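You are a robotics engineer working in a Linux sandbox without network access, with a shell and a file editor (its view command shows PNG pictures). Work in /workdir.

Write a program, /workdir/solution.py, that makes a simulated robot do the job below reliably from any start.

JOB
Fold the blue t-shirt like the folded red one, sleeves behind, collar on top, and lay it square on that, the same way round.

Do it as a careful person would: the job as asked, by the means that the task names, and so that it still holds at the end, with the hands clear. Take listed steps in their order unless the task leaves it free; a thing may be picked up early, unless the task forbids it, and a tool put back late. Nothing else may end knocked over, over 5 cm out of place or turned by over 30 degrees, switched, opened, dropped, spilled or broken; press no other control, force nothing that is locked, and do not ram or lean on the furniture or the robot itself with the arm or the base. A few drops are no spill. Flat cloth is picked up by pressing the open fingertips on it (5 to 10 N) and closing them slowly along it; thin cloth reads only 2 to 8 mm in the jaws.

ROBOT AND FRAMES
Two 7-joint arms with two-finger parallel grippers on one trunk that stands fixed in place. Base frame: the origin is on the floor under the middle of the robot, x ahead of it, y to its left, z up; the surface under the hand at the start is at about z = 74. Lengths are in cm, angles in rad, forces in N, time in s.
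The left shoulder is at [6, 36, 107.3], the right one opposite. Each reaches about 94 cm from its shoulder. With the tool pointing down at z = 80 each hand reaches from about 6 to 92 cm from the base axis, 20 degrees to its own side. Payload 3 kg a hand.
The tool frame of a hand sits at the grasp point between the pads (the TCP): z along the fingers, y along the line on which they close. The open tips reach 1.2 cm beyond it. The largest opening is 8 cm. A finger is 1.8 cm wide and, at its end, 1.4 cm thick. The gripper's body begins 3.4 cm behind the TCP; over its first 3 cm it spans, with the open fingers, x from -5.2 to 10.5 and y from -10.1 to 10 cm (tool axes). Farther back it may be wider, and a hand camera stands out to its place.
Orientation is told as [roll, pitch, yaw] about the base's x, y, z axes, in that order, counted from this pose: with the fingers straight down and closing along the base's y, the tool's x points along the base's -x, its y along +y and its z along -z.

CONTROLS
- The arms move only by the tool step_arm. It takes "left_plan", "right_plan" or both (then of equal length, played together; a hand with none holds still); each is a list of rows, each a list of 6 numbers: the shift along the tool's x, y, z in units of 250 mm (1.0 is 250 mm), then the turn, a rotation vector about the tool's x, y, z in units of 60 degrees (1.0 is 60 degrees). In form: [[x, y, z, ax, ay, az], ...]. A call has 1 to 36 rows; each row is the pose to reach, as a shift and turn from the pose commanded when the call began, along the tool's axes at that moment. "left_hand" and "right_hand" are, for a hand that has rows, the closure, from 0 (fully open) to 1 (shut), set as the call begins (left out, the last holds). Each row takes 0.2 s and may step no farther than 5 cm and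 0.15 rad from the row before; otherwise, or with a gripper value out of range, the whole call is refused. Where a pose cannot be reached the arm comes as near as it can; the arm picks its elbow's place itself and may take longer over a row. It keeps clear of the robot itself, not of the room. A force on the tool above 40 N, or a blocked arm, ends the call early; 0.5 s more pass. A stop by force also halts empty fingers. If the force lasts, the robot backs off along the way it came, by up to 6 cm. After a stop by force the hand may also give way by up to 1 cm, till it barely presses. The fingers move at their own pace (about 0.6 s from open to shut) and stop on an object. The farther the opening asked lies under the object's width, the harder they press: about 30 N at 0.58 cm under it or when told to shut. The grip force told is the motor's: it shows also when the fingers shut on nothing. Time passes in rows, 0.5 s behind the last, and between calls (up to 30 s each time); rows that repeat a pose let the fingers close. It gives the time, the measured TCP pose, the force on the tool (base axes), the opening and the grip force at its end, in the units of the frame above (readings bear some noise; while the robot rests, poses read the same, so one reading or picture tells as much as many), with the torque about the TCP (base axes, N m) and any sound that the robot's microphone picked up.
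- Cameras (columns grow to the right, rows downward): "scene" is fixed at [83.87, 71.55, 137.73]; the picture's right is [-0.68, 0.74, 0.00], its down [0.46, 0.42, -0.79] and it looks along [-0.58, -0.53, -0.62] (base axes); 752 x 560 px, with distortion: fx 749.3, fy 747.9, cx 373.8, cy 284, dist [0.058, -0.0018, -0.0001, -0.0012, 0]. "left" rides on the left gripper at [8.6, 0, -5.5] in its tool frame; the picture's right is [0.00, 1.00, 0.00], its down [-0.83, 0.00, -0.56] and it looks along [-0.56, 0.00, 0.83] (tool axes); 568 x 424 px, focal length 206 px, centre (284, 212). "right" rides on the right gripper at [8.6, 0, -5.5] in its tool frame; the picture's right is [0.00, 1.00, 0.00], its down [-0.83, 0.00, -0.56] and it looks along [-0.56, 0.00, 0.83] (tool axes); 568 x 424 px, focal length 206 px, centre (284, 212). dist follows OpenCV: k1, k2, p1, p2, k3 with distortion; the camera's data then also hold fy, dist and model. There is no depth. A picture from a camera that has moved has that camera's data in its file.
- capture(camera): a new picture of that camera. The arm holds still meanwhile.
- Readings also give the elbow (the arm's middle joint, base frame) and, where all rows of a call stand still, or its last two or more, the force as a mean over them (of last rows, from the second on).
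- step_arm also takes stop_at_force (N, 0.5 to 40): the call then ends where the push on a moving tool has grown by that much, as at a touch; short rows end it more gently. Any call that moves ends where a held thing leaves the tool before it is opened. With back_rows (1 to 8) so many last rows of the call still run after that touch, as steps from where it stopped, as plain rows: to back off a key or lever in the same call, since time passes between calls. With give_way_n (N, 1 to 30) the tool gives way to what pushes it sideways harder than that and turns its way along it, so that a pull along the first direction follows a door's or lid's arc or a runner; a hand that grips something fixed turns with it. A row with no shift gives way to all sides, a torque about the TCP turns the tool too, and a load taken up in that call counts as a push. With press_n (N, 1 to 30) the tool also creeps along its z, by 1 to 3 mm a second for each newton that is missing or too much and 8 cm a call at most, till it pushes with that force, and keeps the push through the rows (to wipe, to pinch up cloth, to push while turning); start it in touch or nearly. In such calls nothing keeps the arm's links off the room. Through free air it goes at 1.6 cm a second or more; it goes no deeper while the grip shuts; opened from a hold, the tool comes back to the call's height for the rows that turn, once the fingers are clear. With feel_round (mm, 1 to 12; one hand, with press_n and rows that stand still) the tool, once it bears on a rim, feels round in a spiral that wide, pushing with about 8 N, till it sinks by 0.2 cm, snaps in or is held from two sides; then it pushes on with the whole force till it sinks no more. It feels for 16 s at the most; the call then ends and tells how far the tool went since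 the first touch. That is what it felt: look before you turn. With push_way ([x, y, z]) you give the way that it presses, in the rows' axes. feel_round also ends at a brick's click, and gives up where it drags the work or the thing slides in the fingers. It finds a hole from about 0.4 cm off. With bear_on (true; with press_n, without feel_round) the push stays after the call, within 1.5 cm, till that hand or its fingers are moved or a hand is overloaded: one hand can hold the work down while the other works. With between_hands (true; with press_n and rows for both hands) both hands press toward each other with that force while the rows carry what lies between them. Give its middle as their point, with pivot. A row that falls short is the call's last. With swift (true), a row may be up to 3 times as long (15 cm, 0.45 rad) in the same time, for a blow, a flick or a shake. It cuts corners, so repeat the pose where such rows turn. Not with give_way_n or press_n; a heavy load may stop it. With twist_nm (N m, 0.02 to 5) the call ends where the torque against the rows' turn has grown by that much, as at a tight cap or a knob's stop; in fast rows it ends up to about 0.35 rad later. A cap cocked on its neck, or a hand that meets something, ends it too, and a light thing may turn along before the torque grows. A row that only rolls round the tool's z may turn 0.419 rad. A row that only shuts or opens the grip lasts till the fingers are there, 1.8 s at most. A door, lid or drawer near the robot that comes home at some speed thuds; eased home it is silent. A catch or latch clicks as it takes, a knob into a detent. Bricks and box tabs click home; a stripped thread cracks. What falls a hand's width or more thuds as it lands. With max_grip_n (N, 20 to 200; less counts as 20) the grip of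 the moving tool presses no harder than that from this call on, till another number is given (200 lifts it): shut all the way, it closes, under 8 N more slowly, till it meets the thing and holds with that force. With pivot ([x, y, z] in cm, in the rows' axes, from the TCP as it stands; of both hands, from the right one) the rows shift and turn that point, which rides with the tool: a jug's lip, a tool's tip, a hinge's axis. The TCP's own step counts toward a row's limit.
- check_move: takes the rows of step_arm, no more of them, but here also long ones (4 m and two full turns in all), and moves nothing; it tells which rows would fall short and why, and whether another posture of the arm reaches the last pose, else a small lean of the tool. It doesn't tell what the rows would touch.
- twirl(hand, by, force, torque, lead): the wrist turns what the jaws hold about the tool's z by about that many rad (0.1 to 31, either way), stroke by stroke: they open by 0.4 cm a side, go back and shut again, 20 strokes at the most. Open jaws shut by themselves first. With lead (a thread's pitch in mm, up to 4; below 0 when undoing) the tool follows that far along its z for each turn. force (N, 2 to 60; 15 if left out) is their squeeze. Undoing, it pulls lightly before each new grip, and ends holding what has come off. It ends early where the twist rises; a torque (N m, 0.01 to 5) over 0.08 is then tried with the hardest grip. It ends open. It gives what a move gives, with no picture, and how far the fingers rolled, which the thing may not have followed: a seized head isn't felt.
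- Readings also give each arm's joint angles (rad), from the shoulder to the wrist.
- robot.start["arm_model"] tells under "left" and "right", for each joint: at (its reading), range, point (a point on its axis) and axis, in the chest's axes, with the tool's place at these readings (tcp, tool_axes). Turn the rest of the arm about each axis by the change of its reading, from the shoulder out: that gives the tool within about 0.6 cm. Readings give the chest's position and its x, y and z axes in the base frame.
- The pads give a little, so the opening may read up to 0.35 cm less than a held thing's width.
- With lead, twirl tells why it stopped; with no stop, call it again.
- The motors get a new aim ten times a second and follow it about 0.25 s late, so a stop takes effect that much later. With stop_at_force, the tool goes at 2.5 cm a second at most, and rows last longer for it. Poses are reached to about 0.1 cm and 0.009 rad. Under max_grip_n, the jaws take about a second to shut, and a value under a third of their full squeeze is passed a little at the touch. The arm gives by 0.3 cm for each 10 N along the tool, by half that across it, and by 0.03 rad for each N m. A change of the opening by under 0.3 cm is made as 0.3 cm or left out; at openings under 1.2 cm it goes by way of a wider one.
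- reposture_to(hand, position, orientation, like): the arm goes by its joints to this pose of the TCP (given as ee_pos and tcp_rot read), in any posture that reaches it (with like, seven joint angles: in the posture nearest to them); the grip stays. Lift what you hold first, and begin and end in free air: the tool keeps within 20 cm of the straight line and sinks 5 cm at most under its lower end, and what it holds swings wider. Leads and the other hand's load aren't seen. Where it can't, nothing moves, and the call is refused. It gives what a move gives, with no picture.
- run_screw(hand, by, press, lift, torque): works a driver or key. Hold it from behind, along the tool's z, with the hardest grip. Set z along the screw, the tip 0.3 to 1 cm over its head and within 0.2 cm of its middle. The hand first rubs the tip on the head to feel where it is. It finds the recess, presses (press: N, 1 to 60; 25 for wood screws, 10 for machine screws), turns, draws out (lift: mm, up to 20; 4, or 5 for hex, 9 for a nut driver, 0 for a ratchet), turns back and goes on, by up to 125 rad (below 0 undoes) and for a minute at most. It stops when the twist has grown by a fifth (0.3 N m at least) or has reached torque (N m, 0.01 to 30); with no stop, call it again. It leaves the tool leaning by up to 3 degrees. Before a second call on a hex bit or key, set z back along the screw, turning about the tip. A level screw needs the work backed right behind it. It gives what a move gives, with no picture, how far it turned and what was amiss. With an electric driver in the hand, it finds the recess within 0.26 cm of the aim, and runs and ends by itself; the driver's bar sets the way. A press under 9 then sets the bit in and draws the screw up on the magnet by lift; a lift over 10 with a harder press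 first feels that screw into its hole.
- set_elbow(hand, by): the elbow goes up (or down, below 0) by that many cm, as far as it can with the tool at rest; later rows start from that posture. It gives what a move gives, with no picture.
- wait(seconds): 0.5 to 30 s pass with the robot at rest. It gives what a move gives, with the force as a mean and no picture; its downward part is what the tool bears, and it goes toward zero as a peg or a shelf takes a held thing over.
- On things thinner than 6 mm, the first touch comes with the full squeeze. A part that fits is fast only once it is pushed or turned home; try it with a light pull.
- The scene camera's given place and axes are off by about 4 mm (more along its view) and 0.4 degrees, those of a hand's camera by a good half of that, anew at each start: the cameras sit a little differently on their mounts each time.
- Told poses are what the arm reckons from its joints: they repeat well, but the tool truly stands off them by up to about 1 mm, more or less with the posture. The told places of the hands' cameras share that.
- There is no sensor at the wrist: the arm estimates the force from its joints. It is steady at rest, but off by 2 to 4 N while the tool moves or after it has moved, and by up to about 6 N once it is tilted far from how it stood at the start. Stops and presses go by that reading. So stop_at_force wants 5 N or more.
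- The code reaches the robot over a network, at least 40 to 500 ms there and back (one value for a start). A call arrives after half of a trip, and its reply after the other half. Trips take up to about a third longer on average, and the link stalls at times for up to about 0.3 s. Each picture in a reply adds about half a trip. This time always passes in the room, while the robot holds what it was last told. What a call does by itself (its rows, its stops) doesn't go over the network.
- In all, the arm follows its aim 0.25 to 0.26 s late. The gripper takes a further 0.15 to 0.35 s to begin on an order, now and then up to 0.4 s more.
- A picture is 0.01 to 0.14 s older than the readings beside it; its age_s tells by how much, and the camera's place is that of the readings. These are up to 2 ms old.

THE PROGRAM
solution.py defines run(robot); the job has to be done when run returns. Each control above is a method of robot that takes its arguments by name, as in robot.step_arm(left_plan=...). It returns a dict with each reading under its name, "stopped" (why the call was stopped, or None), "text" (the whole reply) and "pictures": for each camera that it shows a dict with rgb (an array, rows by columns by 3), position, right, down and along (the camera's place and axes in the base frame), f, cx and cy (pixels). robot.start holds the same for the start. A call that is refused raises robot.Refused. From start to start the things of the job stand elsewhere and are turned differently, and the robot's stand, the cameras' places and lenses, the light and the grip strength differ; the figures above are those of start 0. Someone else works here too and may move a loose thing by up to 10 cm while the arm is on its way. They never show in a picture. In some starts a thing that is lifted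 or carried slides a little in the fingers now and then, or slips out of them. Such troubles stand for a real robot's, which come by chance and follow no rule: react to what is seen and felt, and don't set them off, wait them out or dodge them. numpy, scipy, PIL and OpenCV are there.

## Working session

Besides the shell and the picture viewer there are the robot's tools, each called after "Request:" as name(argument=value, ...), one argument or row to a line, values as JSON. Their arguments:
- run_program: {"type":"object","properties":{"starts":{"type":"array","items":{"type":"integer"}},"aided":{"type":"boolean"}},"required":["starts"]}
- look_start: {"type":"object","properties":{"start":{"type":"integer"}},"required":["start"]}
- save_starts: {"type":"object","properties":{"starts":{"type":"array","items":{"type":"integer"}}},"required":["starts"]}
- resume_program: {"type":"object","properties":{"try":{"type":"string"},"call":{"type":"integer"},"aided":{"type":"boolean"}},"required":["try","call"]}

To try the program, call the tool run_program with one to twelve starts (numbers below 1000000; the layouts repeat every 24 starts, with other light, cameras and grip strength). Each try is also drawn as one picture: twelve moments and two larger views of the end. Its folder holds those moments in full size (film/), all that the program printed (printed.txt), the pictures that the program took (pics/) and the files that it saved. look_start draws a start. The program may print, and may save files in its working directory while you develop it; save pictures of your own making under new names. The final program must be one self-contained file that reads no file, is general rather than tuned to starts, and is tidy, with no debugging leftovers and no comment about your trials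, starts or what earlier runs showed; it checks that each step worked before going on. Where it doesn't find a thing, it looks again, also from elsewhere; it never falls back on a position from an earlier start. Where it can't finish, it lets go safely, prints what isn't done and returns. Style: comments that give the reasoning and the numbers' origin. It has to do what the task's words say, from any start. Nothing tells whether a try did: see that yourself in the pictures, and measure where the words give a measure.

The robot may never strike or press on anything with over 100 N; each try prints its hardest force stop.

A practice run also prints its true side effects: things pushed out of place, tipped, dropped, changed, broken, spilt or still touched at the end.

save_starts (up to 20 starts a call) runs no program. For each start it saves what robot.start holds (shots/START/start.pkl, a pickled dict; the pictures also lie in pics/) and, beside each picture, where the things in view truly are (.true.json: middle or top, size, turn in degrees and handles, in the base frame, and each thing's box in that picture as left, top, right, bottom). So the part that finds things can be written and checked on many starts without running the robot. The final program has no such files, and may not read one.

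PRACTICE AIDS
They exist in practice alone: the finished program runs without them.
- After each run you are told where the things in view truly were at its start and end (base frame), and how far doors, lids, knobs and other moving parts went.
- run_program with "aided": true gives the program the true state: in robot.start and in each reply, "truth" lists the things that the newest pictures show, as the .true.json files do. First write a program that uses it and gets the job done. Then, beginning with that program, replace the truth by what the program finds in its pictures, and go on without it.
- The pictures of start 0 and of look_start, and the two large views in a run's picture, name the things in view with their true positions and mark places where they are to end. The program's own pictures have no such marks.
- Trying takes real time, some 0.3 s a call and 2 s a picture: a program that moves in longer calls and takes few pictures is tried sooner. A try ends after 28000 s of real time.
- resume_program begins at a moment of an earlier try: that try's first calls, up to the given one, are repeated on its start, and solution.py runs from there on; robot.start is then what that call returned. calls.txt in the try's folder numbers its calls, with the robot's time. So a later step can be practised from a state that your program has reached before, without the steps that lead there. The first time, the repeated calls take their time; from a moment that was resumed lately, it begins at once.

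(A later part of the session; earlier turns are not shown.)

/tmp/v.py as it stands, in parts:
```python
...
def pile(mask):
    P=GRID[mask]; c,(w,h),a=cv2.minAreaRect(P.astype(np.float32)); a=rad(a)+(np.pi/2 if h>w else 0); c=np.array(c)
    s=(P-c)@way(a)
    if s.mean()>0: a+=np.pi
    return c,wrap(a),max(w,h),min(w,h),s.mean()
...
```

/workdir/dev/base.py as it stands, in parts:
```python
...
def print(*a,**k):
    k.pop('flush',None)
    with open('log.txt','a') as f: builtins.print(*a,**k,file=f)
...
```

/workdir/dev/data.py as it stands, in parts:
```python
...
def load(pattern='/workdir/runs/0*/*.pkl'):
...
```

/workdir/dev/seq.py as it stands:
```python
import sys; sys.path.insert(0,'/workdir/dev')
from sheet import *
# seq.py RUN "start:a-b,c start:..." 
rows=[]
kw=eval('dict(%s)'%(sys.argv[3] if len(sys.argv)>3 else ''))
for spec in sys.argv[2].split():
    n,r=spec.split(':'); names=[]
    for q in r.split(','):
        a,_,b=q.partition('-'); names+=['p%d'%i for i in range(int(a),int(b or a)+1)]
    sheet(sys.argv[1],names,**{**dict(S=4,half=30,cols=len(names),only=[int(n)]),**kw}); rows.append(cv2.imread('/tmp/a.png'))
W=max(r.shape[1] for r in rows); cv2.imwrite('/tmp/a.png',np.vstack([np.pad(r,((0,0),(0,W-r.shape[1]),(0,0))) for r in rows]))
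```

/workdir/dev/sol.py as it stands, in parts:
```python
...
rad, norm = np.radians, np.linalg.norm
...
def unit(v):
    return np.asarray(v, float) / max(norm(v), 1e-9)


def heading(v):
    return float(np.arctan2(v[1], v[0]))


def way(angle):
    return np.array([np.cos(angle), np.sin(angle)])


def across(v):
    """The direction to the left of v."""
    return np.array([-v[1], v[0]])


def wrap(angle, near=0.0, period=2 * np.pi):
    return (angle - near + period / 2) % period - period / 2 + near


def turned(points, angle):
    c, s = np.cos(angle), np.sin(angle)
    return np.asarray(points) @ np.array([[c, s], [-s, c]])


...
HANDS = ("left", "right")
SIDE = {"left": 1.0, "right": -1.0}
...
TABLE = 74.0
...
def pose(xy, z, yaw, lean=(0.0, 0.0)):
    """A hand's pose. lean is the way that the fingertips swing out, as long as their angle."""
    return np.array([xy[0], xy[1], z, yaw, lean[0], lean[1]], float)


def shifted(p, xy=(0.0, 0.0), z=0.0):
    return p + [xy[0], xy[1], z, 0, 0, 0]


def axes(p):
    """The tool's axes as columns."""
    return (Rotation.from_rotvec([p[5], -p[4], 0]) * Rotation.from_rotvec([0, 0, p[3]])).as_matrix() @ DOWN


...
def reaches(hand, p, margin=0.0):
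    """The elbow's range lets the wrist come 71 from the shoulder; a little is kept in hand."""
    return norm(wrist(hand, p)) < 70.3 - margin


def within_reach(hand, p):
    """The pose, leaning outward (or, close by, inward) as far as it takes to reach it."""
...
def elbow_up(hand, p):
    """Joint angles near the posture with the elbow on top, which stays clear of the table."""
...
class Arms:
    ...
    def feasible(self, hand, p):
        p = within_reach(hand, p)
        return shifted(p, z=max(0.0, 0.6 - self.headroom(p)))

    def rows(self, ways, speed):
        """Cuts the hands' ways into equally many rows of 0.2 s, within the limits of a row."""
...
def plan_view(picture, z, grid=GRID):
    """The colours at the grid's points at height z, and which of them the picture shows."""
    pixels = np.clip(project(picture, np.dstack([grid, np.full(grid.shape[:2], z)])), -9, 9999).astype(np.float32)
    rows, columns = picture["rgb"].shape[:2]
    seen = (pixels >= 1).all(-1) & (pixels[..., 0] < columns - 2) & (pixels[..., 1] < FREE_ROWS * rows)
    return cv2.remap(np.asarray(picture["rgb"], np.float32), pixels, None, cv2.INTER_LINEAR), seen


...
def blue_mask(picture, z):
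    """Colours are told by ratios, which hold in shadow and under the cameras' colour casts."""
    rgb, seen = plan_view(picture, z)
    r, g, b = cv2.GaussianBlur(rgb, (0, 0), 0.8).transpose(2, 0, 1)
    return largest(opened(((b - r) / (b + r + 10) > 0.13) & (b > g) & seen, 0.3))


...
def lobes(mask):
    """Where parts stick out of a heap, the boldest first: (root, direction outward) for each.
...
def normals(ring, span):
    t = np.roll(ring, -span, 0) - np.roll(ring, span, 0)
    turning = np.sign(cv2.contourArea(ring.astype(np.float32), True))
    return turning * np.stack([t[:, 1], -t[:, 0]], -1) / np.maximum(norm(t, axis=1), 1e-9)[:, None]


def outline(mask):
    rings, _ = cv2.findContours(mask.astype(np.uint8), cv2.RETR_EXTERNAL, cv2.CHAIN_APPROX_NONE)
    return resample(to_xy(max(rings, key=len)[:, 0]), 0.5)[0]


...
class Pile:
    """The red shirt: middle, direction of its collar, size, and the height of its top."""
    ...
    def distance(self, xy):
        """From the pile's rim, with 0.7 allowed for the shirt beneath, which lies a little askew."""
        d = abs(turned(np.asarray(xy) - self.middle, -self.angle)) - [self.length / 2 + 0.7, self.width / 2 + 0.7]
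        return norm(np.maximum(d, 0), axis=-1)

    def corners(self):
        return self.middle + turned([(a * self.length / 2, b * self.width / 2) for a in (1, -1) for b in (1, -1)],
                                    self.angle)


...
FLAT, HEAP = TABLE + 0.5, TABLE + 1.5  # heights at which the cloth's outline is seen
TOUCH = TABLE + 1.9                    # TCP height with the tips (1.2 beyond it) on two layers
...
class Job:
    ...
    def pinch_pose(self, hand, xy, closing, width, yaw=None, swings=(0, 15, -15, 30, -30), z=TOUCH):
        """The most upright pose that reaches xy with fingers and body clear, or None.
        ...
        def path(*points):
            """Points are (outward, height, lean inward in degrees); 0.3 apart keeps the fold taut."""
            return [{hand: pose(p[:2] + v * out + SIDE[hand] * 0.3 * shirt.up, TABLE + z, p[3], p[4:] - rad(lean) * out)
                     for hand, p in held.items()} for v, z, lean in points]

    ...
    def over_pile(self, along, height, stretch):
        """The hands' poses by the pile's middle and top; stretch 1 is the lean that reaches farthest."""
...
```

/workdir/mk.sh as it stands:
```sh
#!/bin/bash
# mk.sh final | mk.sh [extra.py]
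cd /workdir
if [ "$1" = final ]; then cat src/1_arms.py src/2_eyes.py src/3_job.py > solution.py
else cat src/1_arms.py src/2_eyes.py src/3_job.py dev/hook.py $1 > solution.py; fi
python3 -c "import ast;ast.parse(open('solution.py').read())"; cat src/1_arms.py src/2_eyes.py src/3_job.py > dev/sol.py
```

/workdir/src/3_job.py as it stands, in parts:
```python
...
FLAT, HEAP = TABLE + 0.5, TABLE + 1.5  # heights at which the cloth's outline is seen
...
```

```bash
cd /workdir; cat > dev/ik.py <<'E'
import sys,pickle,glob; sys.path.insert(0,'/workdir/dev')
from sol import *
from scipy.optimize import least_squares
M=pickle.load(open(sorted(glob.glob('/workdir/shots/*/start.pkl'))[0],'rb'))['arm_model']
def fk(hand,q):
    m=M[hand]; R=np.eye(3); t=np.zeros(3); pts=[]
    for a,p,ax,v in zip(m['at'],m['point'],m['axis'],q):
        p=np.array(p); pts.append(R@p+t); r=Rotation.from_rotvec(unit(ax)*(v-a)).as_matrix()
        t=R@(p-r@p)+t; R=R@r
    return np.array(pts+[R@np.array(m['tcp'])+t])+[0,0,107.3], R@np.array(m['tool_axes']).T
def ik(hand,p,like=None,w=0.02):
    like=np.array(elbow_up(hand,p) if like is None else like); lo,hi=np.array(M[hand]['range']).T; A=axes(p)
    def f(q):
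        P,R=fk(hand,q); return np.r_[P[-1]-p[:3],20*Rotation.from_matrix(R.T@A).as_rotvec(),w*(q-like)]
    r=least_squares(f,np.clip(like,lo+.01,hi-.01),bounds=(lo,hi)); return r.x,norm(r.fun[:6])
def spheres(hand,q):
    P,R=fk(hand,q); z=R[:,2]; S=[]
    for a,b,r in((P[1],P[3],6.5),(P[3],P[4],6),(P[4],P[6]-10.7*z,5),(P[6]-17*z,P[6],4.6),(P[7]-7*z-7*R[:,1],P[7]-7*z+7*R[:,1],3.3)):
        S+=[np.r_[a+(b-a)*k,r] for k in np.linspace(0,1,9)]
    return np.array(S)
def gap(ql,qr):
    a,b=spheres('left',ql),spheres('right',qr); d=norm(a[:,None,:3]-b[:,:3],axis=2)-a[:,3:]-b[:,3]; i,j=np.unravel_index(d.argmin(),d.shape); return round(d.min(),1),int(i//9),int(j//9)
class FakeArms(Arms):
    def __init__(s): s.ground=lambda p: np.full(len(p),TABLE); s.at={h:pose((42,SIDE[h]*36),106,0) for h in HANDS}
def fakejob(n):
    import json; L=json.load(open('/workdir/dev/layouts.json'))[n%24]
    j=Job.__new__(Job); j.arms=FakeArms(); j.edge,j.wall=L['edge'],L['wall']; p=j.pile=Pile.__new__(Pile)
    p.middle=np.array(L['pile'][:2]); p.angle=rad(L['yaw']); p.up=way(p.angle); p.left=across(p.up); p.length,p.width=22.6,18.8
    j.arms.ground = lambda xy: np.where(p.distance(xy) < 1, Pile.top, TABLE)
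    rim = p.corners()[:, 1].max(); y = min(max(17, min(rim + 26, 27), rim + 16.5), j.wall - 33); j.hem = np.array([max(j.edge + 3, 44.5 - max(y - 17, 0)), y])
    return j
E
cat > /tmp/t.py <<'E'
import sys; sys.path.insert(0,'/workdir/dev')
from ik import *
np.set_printoptions(precision=2,suppress=True)
j=fakejob(8); up=way(rad(100.7)); left=across(up)
for hand,c,side in(('left',(84.1,4.6),-1),('right',(56.3,-2.1),1)):
    inw=unit(up-side*left); turn=wrap(np.pi/2-heading(np.array([27.8,6.7])))
    p=j.pinch_pose(hand,np.array(c)+1.3*inw,inw,4.0,-SIDE[hand]*rad(60)-turn); print(hand,p[:3],np.degrees(p[3:]))
    for z in(0,11): print(ik(hand,shifted(p,z=z)), np.array(elbow_up(hand,shifted(p,z=z))))
for hx,hy in((44.5,17),(47.5,16),(40,22),(34,27)):
  for s,ln in((37,15),(39.5,20)):
    for z,dv in((0,0),(5,0),(11,0),(15,-13)):
        L=within_reach('left',pose((hx+35.5,hy+8.2+dv),TOUCH+z,0)); R=pose((hx+42.5-s,hy+8.2+dv),TOUCH+z,0,(rad(ln),0))
        ql,e=ik('left',L); qr,e2=ik('right',R); like=np.array(elbow_up('left',L)); like[0]-=.3; like[2]+=.3; q2,_=ik('left',L,like)
        print((hx,hy,s,z),'gap',gap(ql,qr),'swivel',gap(q2,qr),fk('left',q2)[0][3],'%.1f %.1f'%(e,e2))
E
python3 /tmp/t.py
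```

```text
left [83.03  5.33 75.9 ] [-124.3    13.22   -9.02]
(array([ 0.34,  1.28,  0.05,  0.9 ,  0.03,  0.69, -1.84]), np.float64(2.230078171466633e-06)) [ 0.37  1.28  0.    0.9   0.    0.69 -1.8 ]
(array([ 0.34,  1.04,  0.04,  1.05,  0.04,  0.78, -1.83]), np.float64(1.9833473057175416e-06)) [ 0.37  1.04  0.    1.05  0.    0.78 -1.8 ]
right [57.03 -1.03 75.9 ] [-34.3   0.    0. ]
(array([0.6 , 0.71, 0.  , 1.91, 0.  , 0.52, 1.2 ]), np.float64(1.5795766172363657e-08)) [0.6  0.71 0.   1.91 0.   0.52 1.2 ]
(array([0.6 , 0.48, 0.  , 1.96, 0.  , 0.7 , 1.2 ]), np.float64(1.51289137428114e-08)) [0.6  0.48 0.   1.96 0.   0.7  1.2 ]
(44.5, 17, 37, 0) gap (np.float64(-0.1), 1, 3) swivel (np.float64(0.8), 1, 3) [ 37.56  33.68 115.39] 0.0 0.0
(44.5, 17, 37, 5) gap (np.float64(-1.4), 1, 3) swivel (np.float64(-0.2), 1, 3) [ 36.62  33.98 118.47] 0.0 0.0
(44.5, 17, 37, 11) gap (np.float64(-3.2), 1, 3) swivel (np.float64(-1.6), 1, 3) [ 35.37  34.26 121.47] 0.0 0.0
(44.5, 17, 37, 15) gap (np.float64(0.8), 1, 3) swivel (np.float64(2.2), 1, 3) [ 35.56  28.57 119.03] 0.0 0.0
(44.5, 17, 39.5, 0) gap (np.float64(2.5), 1, 3) swivel (np.float64(3.4), 1, 3) [ 37.56  33.68 115.39] 0.0 0.0
(44.5, 17, 39.5, 5) gap (np.float64(1.1), 1, 3) swivel (np.float64(2.2), 1, 3) [ 36.62  33.98 118.47] 0.0 0.0
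(44.5, 17, 39.5, 11) gap (np.float64(-0.9), 1, 3) swivel (np.float64(0.5), 1, 3) [ 35.37  34.26 121.47] 0.0 0.0
(44.5, 17, 39.5, 15) gap (np.float64(2.4), 1, 3) swivel (np.float64(4.0), 1, 3) [ 35.56  28.57 119.03] 0.0 0.0
(47.5, 16, 37, 0) gap (np.float64(-2.9), 1, 3) swivel (np.float64(-1.9), 1, 3) [ 38.32  32.69 110.62] 0.0 0.0
(47.5, 16, 37, 5) gap (np.float64(-3.7), 1, 3) swivel (np.float64(-2.4), 1, 3) [ 37.81  32.99 114.07] 0.0 0.0
(47.5, 16, 37, 11) gap (np.float64(-4.6), 1, 3) swivel (np.float64(-3.1), 1, 3) [ 37.    33.22 117.2 ] 0.0 0.0
(47.5, 16, 37, 15) gap (np.float64(0.5), 1, 2) swivel (np.float64(1.7), 1, 2) [ 36.22  27.97 116.73] 0.0 0.0
(47.5, 16, 39.5, 0) gap (np.float64(-0.6), 1, 3) swivel (np.float64(0.3), 1, 3) [ 38.32  32.69 110.62] 0.0 0.0
(47.5, 16, 39.5, 5) gap (np.float64(-1.6), 1, 3) swivel (np.float64(-0.4), 1, 3) [ 37.81  32.99 114.07] 0.0 0.0
(47.5, 16, 39.5, 11) gap (np.float64(-3.1), 1, 3) swivel (np.float64(-1.6), 1, 3) [ 37.    33.22 117.2 ] 0.0 0.0
(47.5, 16, 39.5, 15) gap (np.float64(2.0), 1, 3) swivel (np.float64(3.2), 1, 2) [ 36.22  27.97 116.73] 0.0 0.0
(40, 22, 37, 0) gap (np.float64(2.7), 1, 3) swivel (np.float64(3.2), 1, 3) [ 35.91  36.15 120.4 ] 0.0 0.0
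(40, 22, 37, 5) gap (np.float64(1.1), 1, 3) swivel (np.float64(1.8), 1, 3) [ 34.46  36.44 123.32] 0.0 0.0
(40, 22, 37, 11) gap (np.float64(-1.1), 1, 3) swivel (np.float64(-0.2), 1, 3) [ 32.61  36.68 126.22] 0.0 0.0
(40, 22, 37, 15) gap (np.float64(0.5), 1, 3) swivel (np.float64(2.3), 1, 3) [ 32.5   31.71 125.89] 0.0 0.0
(40, 22, 39.5, 0) gap (np.float64(6.1), 1, 3) swivel (np.float64(6.6), 1, 3) [ 35.91  36.15 120.4 ] 0.0 0.0
(40, 22, 39.5, 5) gap (np.float64(4.2), 0, 3) swivel (np.float64(4.7), 0, 3) [ 34.46  36.44 123.32] 0.0 0.0
(40, 22, 39.5, 11) gap (np.float64(1.6), 1, 3) swivel (np.float64(2.4), 1, 3) [ 32.61  36.68 126.22] 0.0 0.0
(40, 22, 39.5, 15) gap (np.float64(2.6), 1, 3) swivel (np.float64(4.5), 1, 3) [ 32.5   31.71 125.89] 0.0 0.0
(34, 27, 37, 0) gap (np.float64(6.0), 1, 3) swivel (np.float64(6.2), 1, 3) [ 33.49  38.32 124.78] 0.0 0.0
(34, 27, 37, 5) gap (np.float64(4.2), 1, 3) swivel (np.float64(4.3), 1, 3) [ 31.44  38.54 127.62] 0.0 0.0
(34, 27, 37, 11) gap (np.float64(1.6), 1, 3) swivel (np.float64(1.8), 1, 3) [ 28.9   38.6  130.44] 0.0 0.0
(34, 27, 37, 15) gap (np.float64(1.5), 1, 3) swivel (np.float64(2.9), 1, 3) [ 28.28  34.07 131.1 ] 0.0 0.0
(34, 27, 39.5, 0) gap (np.float64(5.8), 0, 3) swivel (np.float64(5.8), 0, 3) [ 33.49  38.32 124.78] 0.0 0.0
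(34, 27, 39.5, 5) gap (np.float64(3.4), 0, 3) swivel (np.float64(3.4), 0, 3) [ 31.44  38.54 127.62] 0.0 0.0
(34, 27, 39.5, 11) gap (np.float64(1.1), 0, 3) swivel (np.float64(1.2), 0, 3) [ 28.9   38.6  130.44] 0.0 0.0
(34, 27, 39.5, 15) gap (np.float64(3.6), 0, 3) swivel (np.float64(4.9), 0, 3) [ 28.28  34.07 131.1 ] 0.0 0.0
```

```bash
cd /workdir; python3 dev/seq.py 041 "0:4,5,9,10,11,12,13 0:15,16,17,18,19,20,22" "S=3.5,half=34"; grep -E "pinch|hang|survey" runs/041_start0/log.txt | head -16 | cut -c1-150
```

```text
   survey 29.75 84.0 [62.6, -2.6] 27.26 22.69 19.02 hem [34.0, 27.5]
   pinch L[57.9, 23.9, 76.4] y2 l[0, 0] w0.45 R[42.0, -36.0, 106.0] y0 l[0, 0] w8.00
   pinch L[65.2, 30.0, 75.8] y-81 l[0, 0] w0.68 R[42.0, -36.0, 106.0] y0 l[0, 0] w5.00
SETBACK an arm fell short ['spread', 'lay_by_ends', 'pinch', 'go']
   pinch L[31.3, 28.9, 76.0] y0 l[-11, 3] w0.62 R[42.0, -36.0, 106.0] y0 l[0, 0] w5.00
   pinch L[30.6, 31.2, 85.0] y99 l[-20, 4] w0.60 R[57.9, 24.0, 76.0] y79 l[1, 4] w0.40
   hang 34.26
   pinch L[44.8, 44.6, 75.6] y-151 l[0, 0] w0.31 R[38.8, 21.9, 75.6] y118 l[0, 0] w0.47
   hang 25.01
   pinch L[35.6, 39.4, 75.6] y-136 l[-3, -1] w0.34 R[36.8, 14.1, 75.6] y133 l[0, 0] w0.44
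   hang 26.25
   pinch L[35.2, 40.6, 75.5] y-137 l[-4, -1] w0.35 R[35.6, 14.9, 75.5] y132 l[0, 0] w0.39
   hang 27.01
   pinch L[32.3, 41.9, 76.4] y20 l[-10, -2] w0.16 R[42.0, -36.0, 106.0] y0 l[0, 0] w3.98
   pinch L[35.3, 31.1, 76.4] y-93 l[-2, 0] w0.40 R[42.0, -36.0, 106.0] y0 l[0, 0] w4.98
   pinch L[30.5, 31.2, 85.0] y19 l[-20, 4] w0.39 R[64.1, 22.9, 76.0] y78 l[4, 18] w0.33
```

View /tmp/a.png

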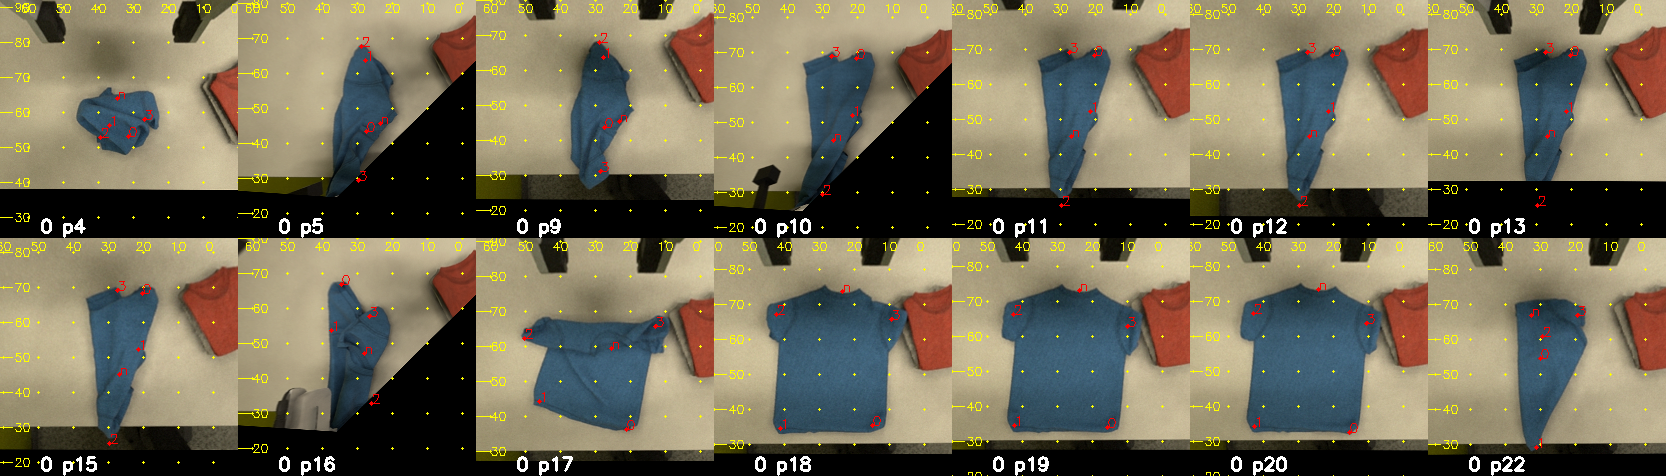

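```bash
cd /workdir; cat > dev/hem.py <<'E'
import sys,pickle; sys.path.insert(0,'/workdir/dev')
from sol import *
def hems(picture, mask):
    ring = outline(mask); n=len(ring); facing = normals(ring, 4)
    smooth = np.mean([np.roll(ring, k, 0) for k in range(-2, 3)], axis=0)
    light = np.log(plan_view(picture, FLAT, smooth - np.arange(0.2, 2.7, 0.2)[:, None, None] * facing)[0].sum(2) + 10)
    light = np.mean([np.roll(light, k, 1) for k in range(-5, 6)], axis=0)
    seam = np.clip(np.minimum(light[:-6], light[6:]) - light[3:-3], 0, 0.06).max(0) / 0.06
    bend = -(np.roll(normals(ring, 3), 4, 0) * np.roll(normals(ring, 3), -4, 0)).sum(1)
    C = np.nonzero((bend == np.max([np.roll(bend, k) for k in range(-5, 6)], axis=0)) & (bend > -0.65))[0]
    out=[]
    for i in C:
        for j in C:
            run = np.arange(i, i + (j - i) % n + 1)
            chord = ring[j] - ring[i]; L = norm(chord); along=unit(chord)
            if 24 < L < 34 and len(run)*0.5 < 1.35*L:
                bow = abs((ring[run%n] - ring[i]) @ across(along)).max()
                sq=[(sg*facing[(k+sg*np.arange(6,26))%n]@along > .94).mean() for k,sg in((i,-1),(run[-1],1))]
                out.append(dict(a=ring[i], b=ring[j], L=L, bow=bow, seam=seam[run[4:-4]%n].mean(), sq=sq, straight=(abs(facing[run[4:-4]%n]@along)<.26).mean()))
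    return out
if __name__=='__main__':
    D=pickle.load(open('/tmp/D.pkl','rb')); rows=[]
    for k,(name,p,t,m) in enumerate(D):
        o=np.array(t['own_corners'])[:2,:2]
        for h in hems(p,m):
            e=min(max(norm(h['a']-o[k]),norm(h['b']-o[1-k])) for k in(0,1))
            rows.append((k,e,h['seam'],h['L'],h['bow'],min(h['sq']),max(h['sq']),h['straight']))
    R=np.array(rows); np.save('/tmp/R.npy',R)
    X=np.c_[R[:,2],abs(R[:,3]-29.5),R[:,4:],np.ones(len(R))]; y=R[:,1]<5; keep=y|(R[:,1]>9)
    from scipy.optimize import minimize
    w=minimize(lambda w:np.logaddexp(0,-(X[keep]@w)*(2*y[keep]-1)).sum()+.01*w@w,np.zeros(X.shape[1])).x; print(w.round(2), y.sum(), len(y))
    s=X@w
    for th in(-1,0,1,2):
        best={}
        for r,v in zip(R,s):
            if v>th and v>best.get(r[0],(-99,))[0]: best[r[0]]=(v,r[1])
        e=np.array([b[1] for b in best.values()]); print(th,'good',(e<5).sum(),'near',((e>=5)&(e<9)).sum(),'bad',(e>=9).sum(),'of',len(set(R[y,0])))
    print('missed',[(D[int(r[0])][0],round(v,1)) for r,v in zip(R,s) if r[1]<5 and v<0])
    print('false',[(D[int(r[0])][0],round(v,1),int(r[1])) for r,v in zip(R,s) if r[1]>=9 and v>-1])
E
python3 dev/hem.py | sed 's/np.float64//g'
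```

```text
[ 7.81 -0.4  -0.15  2.09  0.14  4.28 -9.01] 140 819
-1 good 121 near 7 bad 8 of 136
0 good 117 near 6 bad 4 of 136
1 good 105 near 6 bad 2 of 136
2 good 99 near 6 bad 2 of 136
missed [('006_start21/a3', (-0.1)), ('006_start3/a3', (-2.4)), ('006_start6/a3', (-3.2)), ('008_start8/b2l', (-5.5)), ('008_start8/b2r', (-2.7)), ('012_start6/b1l', (-0.1)), ('029_start2/p6', (-2.3)), ('029_start2/p9', (-5.5)), ('041_start12/p11', (-5.2)), ('041_start14/p12', (-5.1)), ('041_start19/p10', (-2.6)), ('041_start2/p6', (-1.9)), ('041_start20/p16', (-1.8)), ('041_start21/p12', (-0.6)), ('041_start21/p13', (-2.0)), ('041_start23/p11', (-3.9)), ('041_start7/p12', (-0.0)), ('041_start7/p13', (-2.7)), ('041_start8/p6', (-3.9))]
false [('007_start16/a3', (-0.9), 29), ('007_start17/a3', (2.4), 30), ('008_start13/b2r', (-0.6), 38), ('008_start8/a3', (-0.7), 28), ('008_start8/b2r', (-0.9), 26), ('009_start6/a2', (-0.8), 26), ('011_start5/b1l', (-0.5), 28), ('011_start5/b1l', (0.2), 24), ('018_start1/a3', (-0.5), 28), ('018_start1/a3', (-0.8), 28), ('018_start1/a3', (0.2), 28), ('018_start1/b1r', (-0.6), 27), ('018_start1/b1r', (0.0), 28), ('041_start14/p20', (-1.0), 20), ('041_start20/p24', (-0.3), 10), ('041_start20/p25', (4.2), 12), ('041_start21/p10', (-0.5), 29), ('041_start21/p10', (-0.7), 27)]
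```

```bash
cd /workdir; python3 dev/seq.py 041 "7:9,10,11,12,13,14 19:9,10,11 2:6,7,8,9 8:6,7" "S=4.5,half=28"; cp /tmp/a.png /tmp/b.png; python3 dev/seq.py 041 "23:6,7,11,12,13 20:24,25 12:6,7" "S=4.5,half=28"; python3 - <<'E'
import cv2,numpy as np
a=cv2.imread('/tmp/b.png'); b=cv2.imread('/tmp/a.png'); h=252
t=[a[:h],np.hstack([a[h:2*h,:3*h],b[h:2*h,:2*h],b[2*h:,:h]]),np.hstack([a[2*h:3*h,:4*h],a[3*h:,:2*h]]),np.hstack([b[:h,:5*h],b[2*h:,h:2*h]])]
cv2.imwrite('/tmp/a.png',np.vstack(t))
E
```

```text
(no output)
```

View /tmp/a.png

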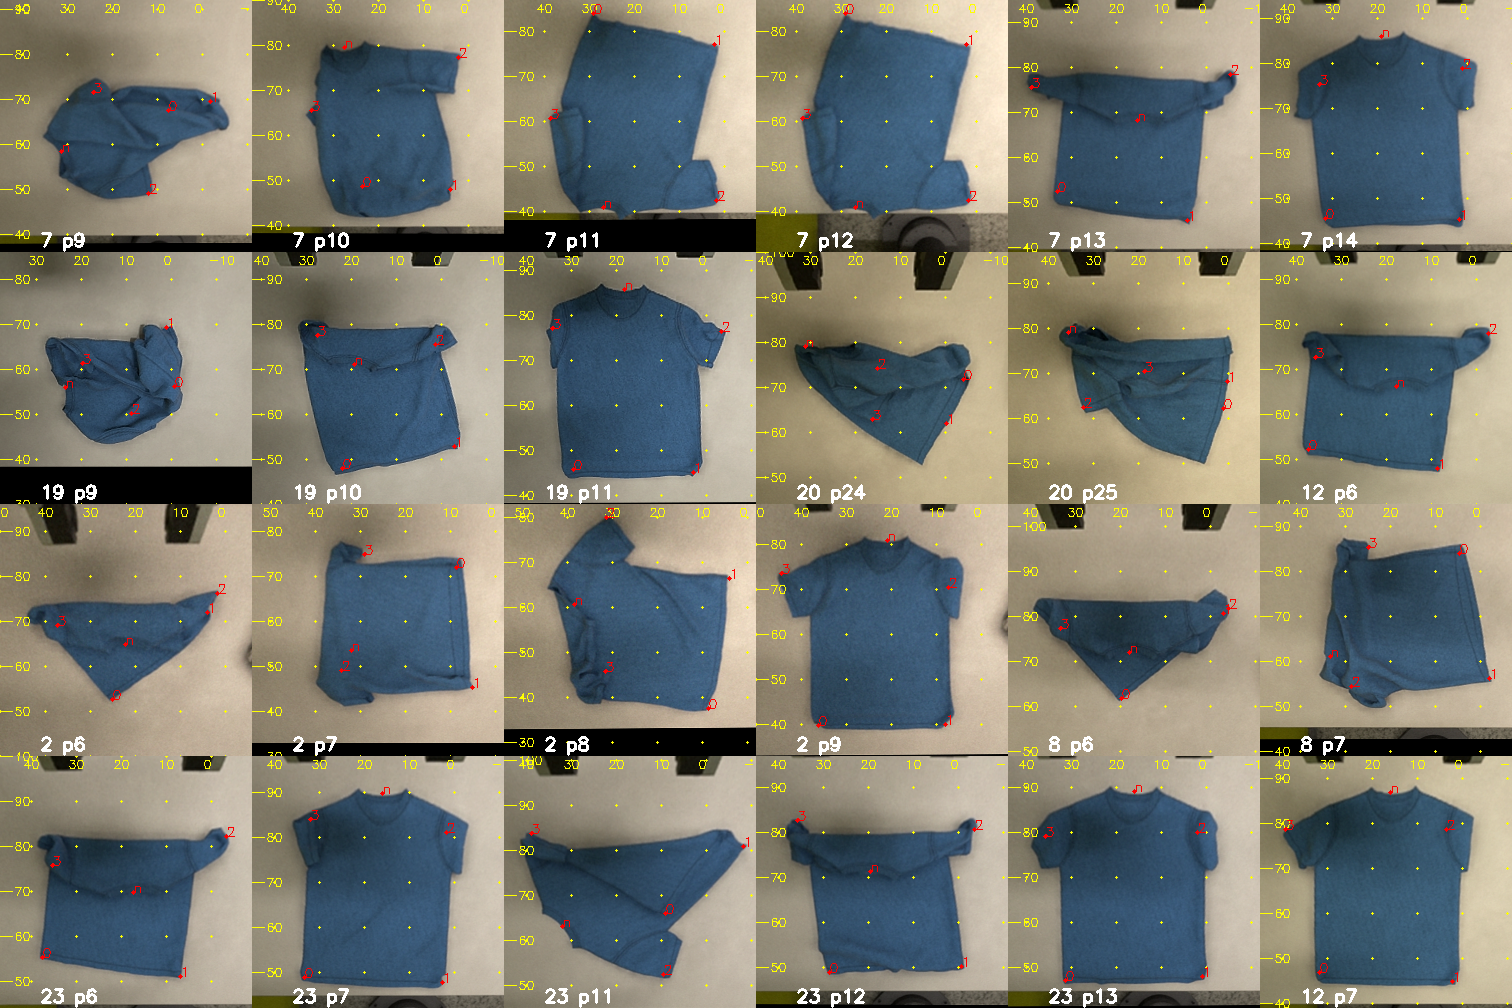

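```bash
cd /workdir; cat > /tmp/t.py <<'E'
import numpy as np,pickle
D=pickle.load(open('/tmp/D.pkl','rb')); R=np.load('/tmp/R.npy'); k,e,seam,L,bow,s0,s1,st=R.T; y=e<5
for name,s in dict(a=np.maximum(seam,s0*.75)+.3*seam+.3*s0+st-.04*abs(L-29.5), b=seam+.8*s0+.2*s1+st-.04*abs(L-29.5), c=1.2*seam+s0+1.2*st-.05*abs(L-29.5)).items():
  for th in(1.3,1.45,1.6,1.75,1.9):
    best={}
    for r,v in zip(R,s):
        if v>th and v>best.get(r[0],(-99,))[0]: best[r[0]]=(v,r[1])
    E=np.array([b[1] for b in best.values()]); print(name,th,'good',(E<5).sum(),'near',((E>=5)&(E<9)).sum(),'bad',(E>=9).sum(),'of',len(set(R[y,0])))
s=1.2*seam+s0+1.2*st-.05*abs(L-29.5)
print([(D[int(r[0])][0],*np.round([v,*r[2:]],1).tolist()) for r,v in zip(R,s) if r[1]<5 and v<1.9])
best={}
for r,v in zip(R,s):
    if v>1.5 and v>best.get(r[0],(-99,))[0]: best[r[0]]=(v,r[1])
print([(D[int(k)][0],round(float(v),1),int(e)) for k,(v,e) in best.items() if e>9])
E
python3 /tmp/t.py
```

```text
a 1.3 good 127 near 11 bad 41 of 136
a 1.45 good 126 near 10 bad 23 of 136
a 1.6 good 124 near 8 bad 15 of 136
a 1.75 good 124 near 6 bad 10 of 136
a 1.9 good 118 near 6 bad 5 of 136
b 1.3 good 127 near 9 bad 54 of 136
b 1.45 good 125 near 7 bad 36 of 136
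b 1.6 good 123 near 6 bad 25 of 136
b 1.75 good 123 near 6 bad 15 of 136
b 1.9 good 122 near 6 bad 8 of 136
c 1.3 good 127 near 10 bad 62 of 136
c 1.45 good 127 near 9 bad 48 of 136
c 1.6 good 126 near 8 bad 33 of 136
c 1.75 good 124 near 6 bad 23 of 136
c 1.9 good 124 near 6 bad 14 of 136
[('008_start8/b2l', 1.1, 0.6, 24.1, 5.7, 0.4, 1.0, 0.3), ('008_start8/b2r', 1.5, 0.8, 26.4, 5.9, 0.4, 0.9, 0.2), ('029_start2/p6', 1.5, 0.7, 31.7, 4.4, 0.0, 1.0, 0.6), ('029_start2/p9', 0.8, 0.6, 29.8, 10.1, 0.0, 0.6, 0.1), ('041_start12/p11', 1.2, 0.2, 24.1, 1.0, 0.0, 0.2, 1.0), ('041_start14/p12', 1.1, 0.3, 25.2, 1.5, 0.0, 1.0, 0.8), ('041_start2/p6', 1.6, 0.7, 32.9, 3.8, 0.0, 1.0, 0.8), ('041_start20/p16', 1.6, 0.7, 28.8, 5.2, 0.0, 1.0, 0.6), ('041_start21/p13', 1.6, 0.8, 24.7, 3.0, 0.0, 0.0, 0.8), ('041_start23/p11', 1.4, 0.4, 24.5, 0.6, 0.0, 0.3, 1.0), ('041_start8/p6', 1.3, 0.5, 32.0, 5.9, 0.0, 1.0, 0.7)]
[('007_start17/a3', 3.0, 30), ('008_start13/b2l', 1.5, 36), ('008_start6/a2', 2.3, 27), ('008_start8/b2l', 2.0, 28), ('008_start8/b2r', 2.5, 26), ('008_start9/b2r', 1.8, 38), ('009_start1/a2', 2.1, 28), ('009_start6/a2', 2.4, 26), ('010_start10/b1l', 1.7, 33), ('010_start11/b1l', 1.5, 27), ('010_start16/b1r', 1.8, 41), ('010_start3/b1l', 1.7, 33), ('010_start5/b1l', 1.6, 28), ('010_start5/b1r', 1.6, 38), ('010_start5/b2l', 1.7, 28), ('010_start9/b1l', 1.5, 27), ('011_start5/b1l', 2.0, 24), ('011_start5/b1r', 1.6, 35), ('011_start5/b2l', 1.8, 37), ('012_start6/b2l', 2.2, 36), ('018_start1/c1', 2.0, 22), ('018_start1/b1l', 1.8, 31), ('018_start1/b1r', 1.9, 28), ('018_start1/b2l', 1.5, 24), ('024_start5/b1l', 1.6, 27), ('024_start5/b1r', 1.6, 35), ('041_start0/p31', 1.6, 11), ('041_start12/p9', 2.0, 32), ('041_start12/p19', 1.8, 27), ('041_start14/p12', 1.8, 30), ('041_start14/p13',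 1.6, 30), ('041_start14/p20', 1.7, 20), ('041_start14/p24', 1.6, 28), ('041_start19/p9', 2.0, 26), ('041_start2/p11', 2.1, 34), ('041_start2/p26', 1.6, 39), ('041_start20/p24', 1.9, 10), ('041_start20/p25', 3.3, 12), ('041_start21/p11', 1.7, 31), ('041_start21/p18', 1.5, 27), ('041_start23/p9', 1.9, 39), ('041_start23/p11', 1.6, 14), ('041_start7/p10', 1.8, 31)]
```

```bash
cd /workdir; python3 - <<'E'
import sys; sys.path.insert(0,'dev')
from ik import *
import pickle
for n,f in((11,'041_start11/p7'),(11,'041_start11/p9')):
    p=pickle.load(open(f'runs/{f}.pkl','rb')); m=blue_mask(p,HEAP); j=fakejob(n)
    for root,out in lobes(m):
        q=j.pinch_pose('left',root+across(out),turned(out,rad(8)),4.4,swings=(0, 20, -20, 40, -40, 60, -60, 90),z=TOUCH+.8); print(f,root.round(1),out.round(2),None if q is None else np.r_[q[:3],np.degrees(q[3:])].round(1))
# pinch poses against the real joint limits
r=np.random.default_rng(0); j=fakejob(8); j.pile.middle=np.array([200,200.]); j.edge=30; bad=[]; n=0
for k in range(500):
    h=HANDS[k%2]; xy=r.uniform((32,-20),(92,45)); p=j.pinch_pose(h,xy,way(r.uniform(0,6.3)),4,r.uniform(-2.5,2.5))
    if p is None: continue
    n+=1
    for z in(0,11):
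        q,e=ik(h,j.arms.feasible(h,shifted(p,z=z))); lo,hi=np.array(M[h]['range']).T; m=np.minimum(q-lo,hi-q)
        if e>.1 or m.min()<.08 or q[3]<.62: bad.append((h,z,np.r_[p[:2],np.degrees(p[3:])].round().tolist(),round(e,1),int(m.argmin()),q.round(1).tolist()))
print(n,len(bad)); [print(b) for b in bad[:14]]
E
python3 dev/seq.py 041 "11:4,5,7,9,15" "S=5,half=28"
```

```text
041_start11/p7 [57.7  6.4] [-0.21 -0.98] [58.7  6.2 76.7 -3.9  0.  -0. ]
041_start11/p7 [52.  14.1] [-0.79 -0.62] [ 52.6  13.3  76.7 -43.8   0.    0. ]
041_start11/p7 [65.  37.4] [0.25 0.97] [64.  37.7 76.7 -6.3  0.   0. ]
041_start11/p7 [60.2 33.6] [-0.04  1.  ] [59.3 33.6 76.7 10.4  0.   0. ]
041_start11/p7 [50.7 20.9] [-1.   -0.01] [ 50.7  19.9  76.7 -81.3   0.    0. ]
041_start11/p7 [55.  12.2] [-0.55 -0.84] [ 55.8  11.7  76.7 -25.2   0.   -0. ]
041_start11/p7 [61.5  7.8] [ 0.05 -1.  ] [62.5  7.8 76.7 11.1  0.   0. ]
041_start11/p9 [57.8  6.7] [-0.2  -0.98] [58.8  6.5 76.7 -3.7  0.  -0. ]
041_start11/p9 [51.9 14. ] [-0.78 -0.62] [ 52.6  13.2  76.7 -43.4   0.    0. ]
041_start11/p9 [65.  37.4] [0.25 0.97] [64.  37.7 76.7 -6.3  0.   0. ]
041_start11/p9 [60.2 33.5] [-0.04  1.  ] [59.3 33.5 76.7 10.4  0.   0. ]
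041_start11/p9 [50.7 21. ] [-1.   -0.01] [ 50.7  20.   76.7 -81.7   0.    0. ]
041_start11/p9 [55.1 12.8] [-0.57 -0.82] [ 55.9  12.2  76.7 -26.5   0.    0. ]
399 106
('left', 11, [37.0, 34.0, 14.0, 0.0, 0.0], np.float64(0.0), 3, [0.1, -0.2, 0.0, 3.0, -0.0, 0.5, 0.3])
('right', 0, [85.0, -16.0, -149.0, 9.0, 5.0], np.float64(4.5), 6, [0.8, 1.5, -1.1, 1.2, 1.6, 1.0, 2.1])
('right', 11, [85.0, -16.0, -149.0, 9.0, 5.0], np.float64(4.7), 6, [0.9, 1.4, -1.3, 1.3, 1.6, 1.2, 2.1])
('right', 0, [88.0, -16.0, -146.0, 20.0, 13.0], np.float64(2.1), 6, [0.7, 1.5, -0.9, 1.0, 1.6, 0.8, 2.1])
('right', 11, [88.0, -16.0, -146.0, 20.0, 13.0], np.float64(2.3), 6, [0.8, 1.3, -1.1, 1.1, 1.6, 1.0, 2.1])
('right', 0, [48.0, -4.0, -129.0, 0.0, 0.0], np.float64(0.0), 6, [1.8, 1.1, -1.1, 2.2, 1.4, 1.0, 2.1])
('right', 11, [48.0, -4.0, -129.0, 0.0, 0.0], np.float64(0.0), 6, [2.0, 1.6, -1.6, 2.2, 1.6, 1.6, 2.1])
('right', 0, [65.0, 19.0, -144.0, 6.0, 5.0], np.float64(9.7), 6, [1.3, 1.2, -0.7, 1.4, 1.6, 0.6, 2.1])
('right', 11, [65.0, 19.0, -144.0, 6.0, 5.0], np.float64(10.5), 6, [1.4, 1.1, -1.0, 1.5, 1.6, 0.8, 2.1])
('right', 0, [57.0, 34.0, -101.0, 8.0, 39.0], np.float64(0.0), 6, [0.9, 1.4, 0.0, 0.8, 0.7, 0.4, 2.1])
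('right', 11, [57.0, 34.0, -101.0, 8.0, 39.0], np.float64(0.0), 6, [1.0, 1.1, -0.1, 1.1, 0.8, 0.4, 2.1])
('right', 0, [89.0, -12.0, -138.0, 28.0, 26.0], np.float64(0.0), 6, [0.3, 1.4, -0.0, 0.9, 0.7, 0.4, 2.1])
('right', 11, [89.0, -12.0, -138.0, 28.0, 26.0], np.float64(0.0), 6, [0.4, 1.1, -0.1, 1.1, 0.9, 0.5, 2.1])
('right', 0, [67.0, 19.0, -103.0, 3.0, 16.0], np.float64(0.0), 6, [1.1, 1.5, -1.0, 0.8, 1.4, 1.1, 2.1])
```

View /tmp/a.png

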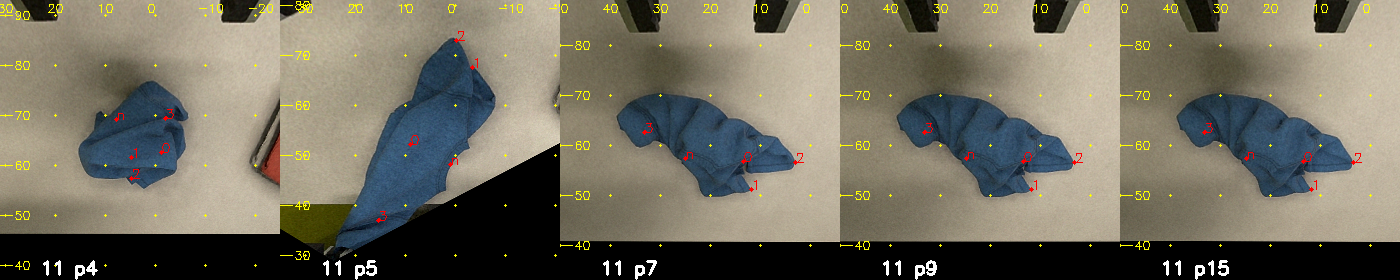

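```bash
cd /workdir; ./mk.sh; cat > /tmp/t.py <<'E'
import sys; sys.path.insert(0,'/workdir/dev')
from ik import *
import sol
for n in range(24):
    j=fakejob(n); row=[]
    for span in(6.6,4.3):
        sol.SPAN=span; half=11.3
        row.append((reaches('left',j.over_pile(half,22,1)['left']),next((u for u in np.arange(12,-12,-.25) if reaches('left',j.over_pile(u,20,1)['left'],1.3)),None)))
    g=[]
    for u,z,s in((11.3,26,.7),(-9.8,3,.5)) if row[1][0] else ((-22,26,.1),(-2,20,1),(-9.8,3,.5)):
        P=j.over_pile(u,z,s); q={h:ik(h,j.arms.feasible(h,P[h])) for h in HANDS}; g.append((float(gap(q['left'][0],q['right'][0])[0]),round(float(max(q[h][1] for h in HANDS)),1)))
    print(n,j.pile.middle,round(np.degrees(j.pile.angle)),j.hem.round(),[(bool(a),float(b)) for a,b in row],g)
E
python3 /tmp/t.py
```

```text
0 [63.  -2.3] 27 [34. 28.] [(True, 12.0), (True, 12.0)] [(7.3, 0.0), (7.9, 0.0)]
1 [ 63.4 -27.6] -13 [44. 17.] [(True, 10.25), (False, 9.0)] [(7.8, 0.0), (6.0, 0.0), (7.4, 0.0)]
2 [ 65.1 -17.5] -29 [39. 22.] [(True, 12.0), (True, 11.75)] [(6.1, 0.0), (6.8, 0.0)]
3 [ 58.6 -35.4] -19 [44. 17.] [(False, 6.75), (False, 5.5)] [(7.7, 0.0), (6.1, 0.2), (7.3, 0.0)]
4 [ 60.8 -30.1] 22 [44. 17.] [(True, 12.0), (True, 12.0)] [(7.7, 0.0), (8.1, 0.0)]
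5 [ 73.7 -31.2] 2 [44. 17.] [(False, 0.25), (False, -2.0)] [(7.9, 0.0), (6.4, 0.0), (7.6, 0.0)]
6 [ 59.9 -25.6] -1 [44. 17.] [(True, 12.0), (True, 12.0)] [(7.1, 0.0), (7.7, 0.0)]
7 [ 65.9 -38.1] 2 [44. 17.] [(False, 1.25), (False, -1.75)] [(7.9, 0.0), (6.7, 0.0), (7.8, 0.0)]
8 [ 63.1 -24.1] 15 [48 17] [(True, 12.0), (True, 12.0)] [(7.4, 0.0), (7.9, 0.0)]
9 [ 68.3 -34.3] 26 [44. 17.] [(True, 7.5), (False, -1.0)] [(7.0, 0.0), (7.4, 0.0), (8.1, 0.0)]
10 [ 53.5 -25.6] 27 [44. 17.] [(True, 12.0), (True, 12.0)] [(7.8, 0.0), (8.2, 0.0)]
11 [ 64.7 -31.8] -26 [44. 17.] [(False, 3.75), (False, 2.75)] [(7.7, 0.0), (5.7, 0.9), (7.1, 0.0)]
12 [ 74.7 -28.1] -23 [44. 17.] [(False, -1.25), (False, -2.0)] [(7.7, 0.0), (5.6, 0.0), (7.0, 0.0)]
13 [ 57.7 -33.5] 31 [44. 17.] [(True, 12.0), (True, 12.0)] [(7.9, 0.0), (8.2, 0.0)]
14 [ 74.1 -27.8] 8 [44. 17.] [(False, 3.75), (False, 1.25)] [(7.9, 0.0), (6.6, 0.0), (7.7, 0.0)]
15 [ 55.9 -23.1] 26 [44. 17.] [(True, 12.0), (True, 12.0)] [(7.7, 0.0), (8.2, 0.0)]
16 [ 61.4 -25.4] -1 [44. 17.] [(True, 12.0), (True, 12.0)] [(7.0, 0.0), (7.6, 0.0)]
17 [ 57.1 -27.9] 0 [44. 17.] [(True, 12.0), (True, 12.0)] [(7.1, 0.0), (7.7, 0.0)]
18 [ 71.6 -36.1] -13 [44. 17.] [(False, -3.5), (False, -5.0)] [(7.8, 0.0), (6.0, 0.0), (7.3, 0.0)]
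19 [ 49.9 -36.1] 11 [44. 17.] [(True, 12.0), (True, 12.0)] [(7.6, 0.0), (8.1, 0.0)]
20 [ 74.9 -25.9] -4 [44. 17.] [(False, 2.75), (False, 1.0)] [(7.8, 0.0), (6.1, 0.0), (7.4, 0.0)]
21 [ 69.5 -20.1] -20 [43. 19.] [(False, 8.5), (False, 7.75)] [(7.7, 0.0), (5.6, 0.0), (7.0, 0.0)]
22 [ 50.1 -32.8] 1 [44. 17.] [(True, 12.0), (True, 12.0)] [(7.3, 0.0), (8.0, 0.0)]
23 [ 78.7 -26.4] 3 [48 17] [(False, -0.5), (False, -2.75)] [(7.8, 0.0), (6.3, 0.0), (7.6, 0.0)]
```

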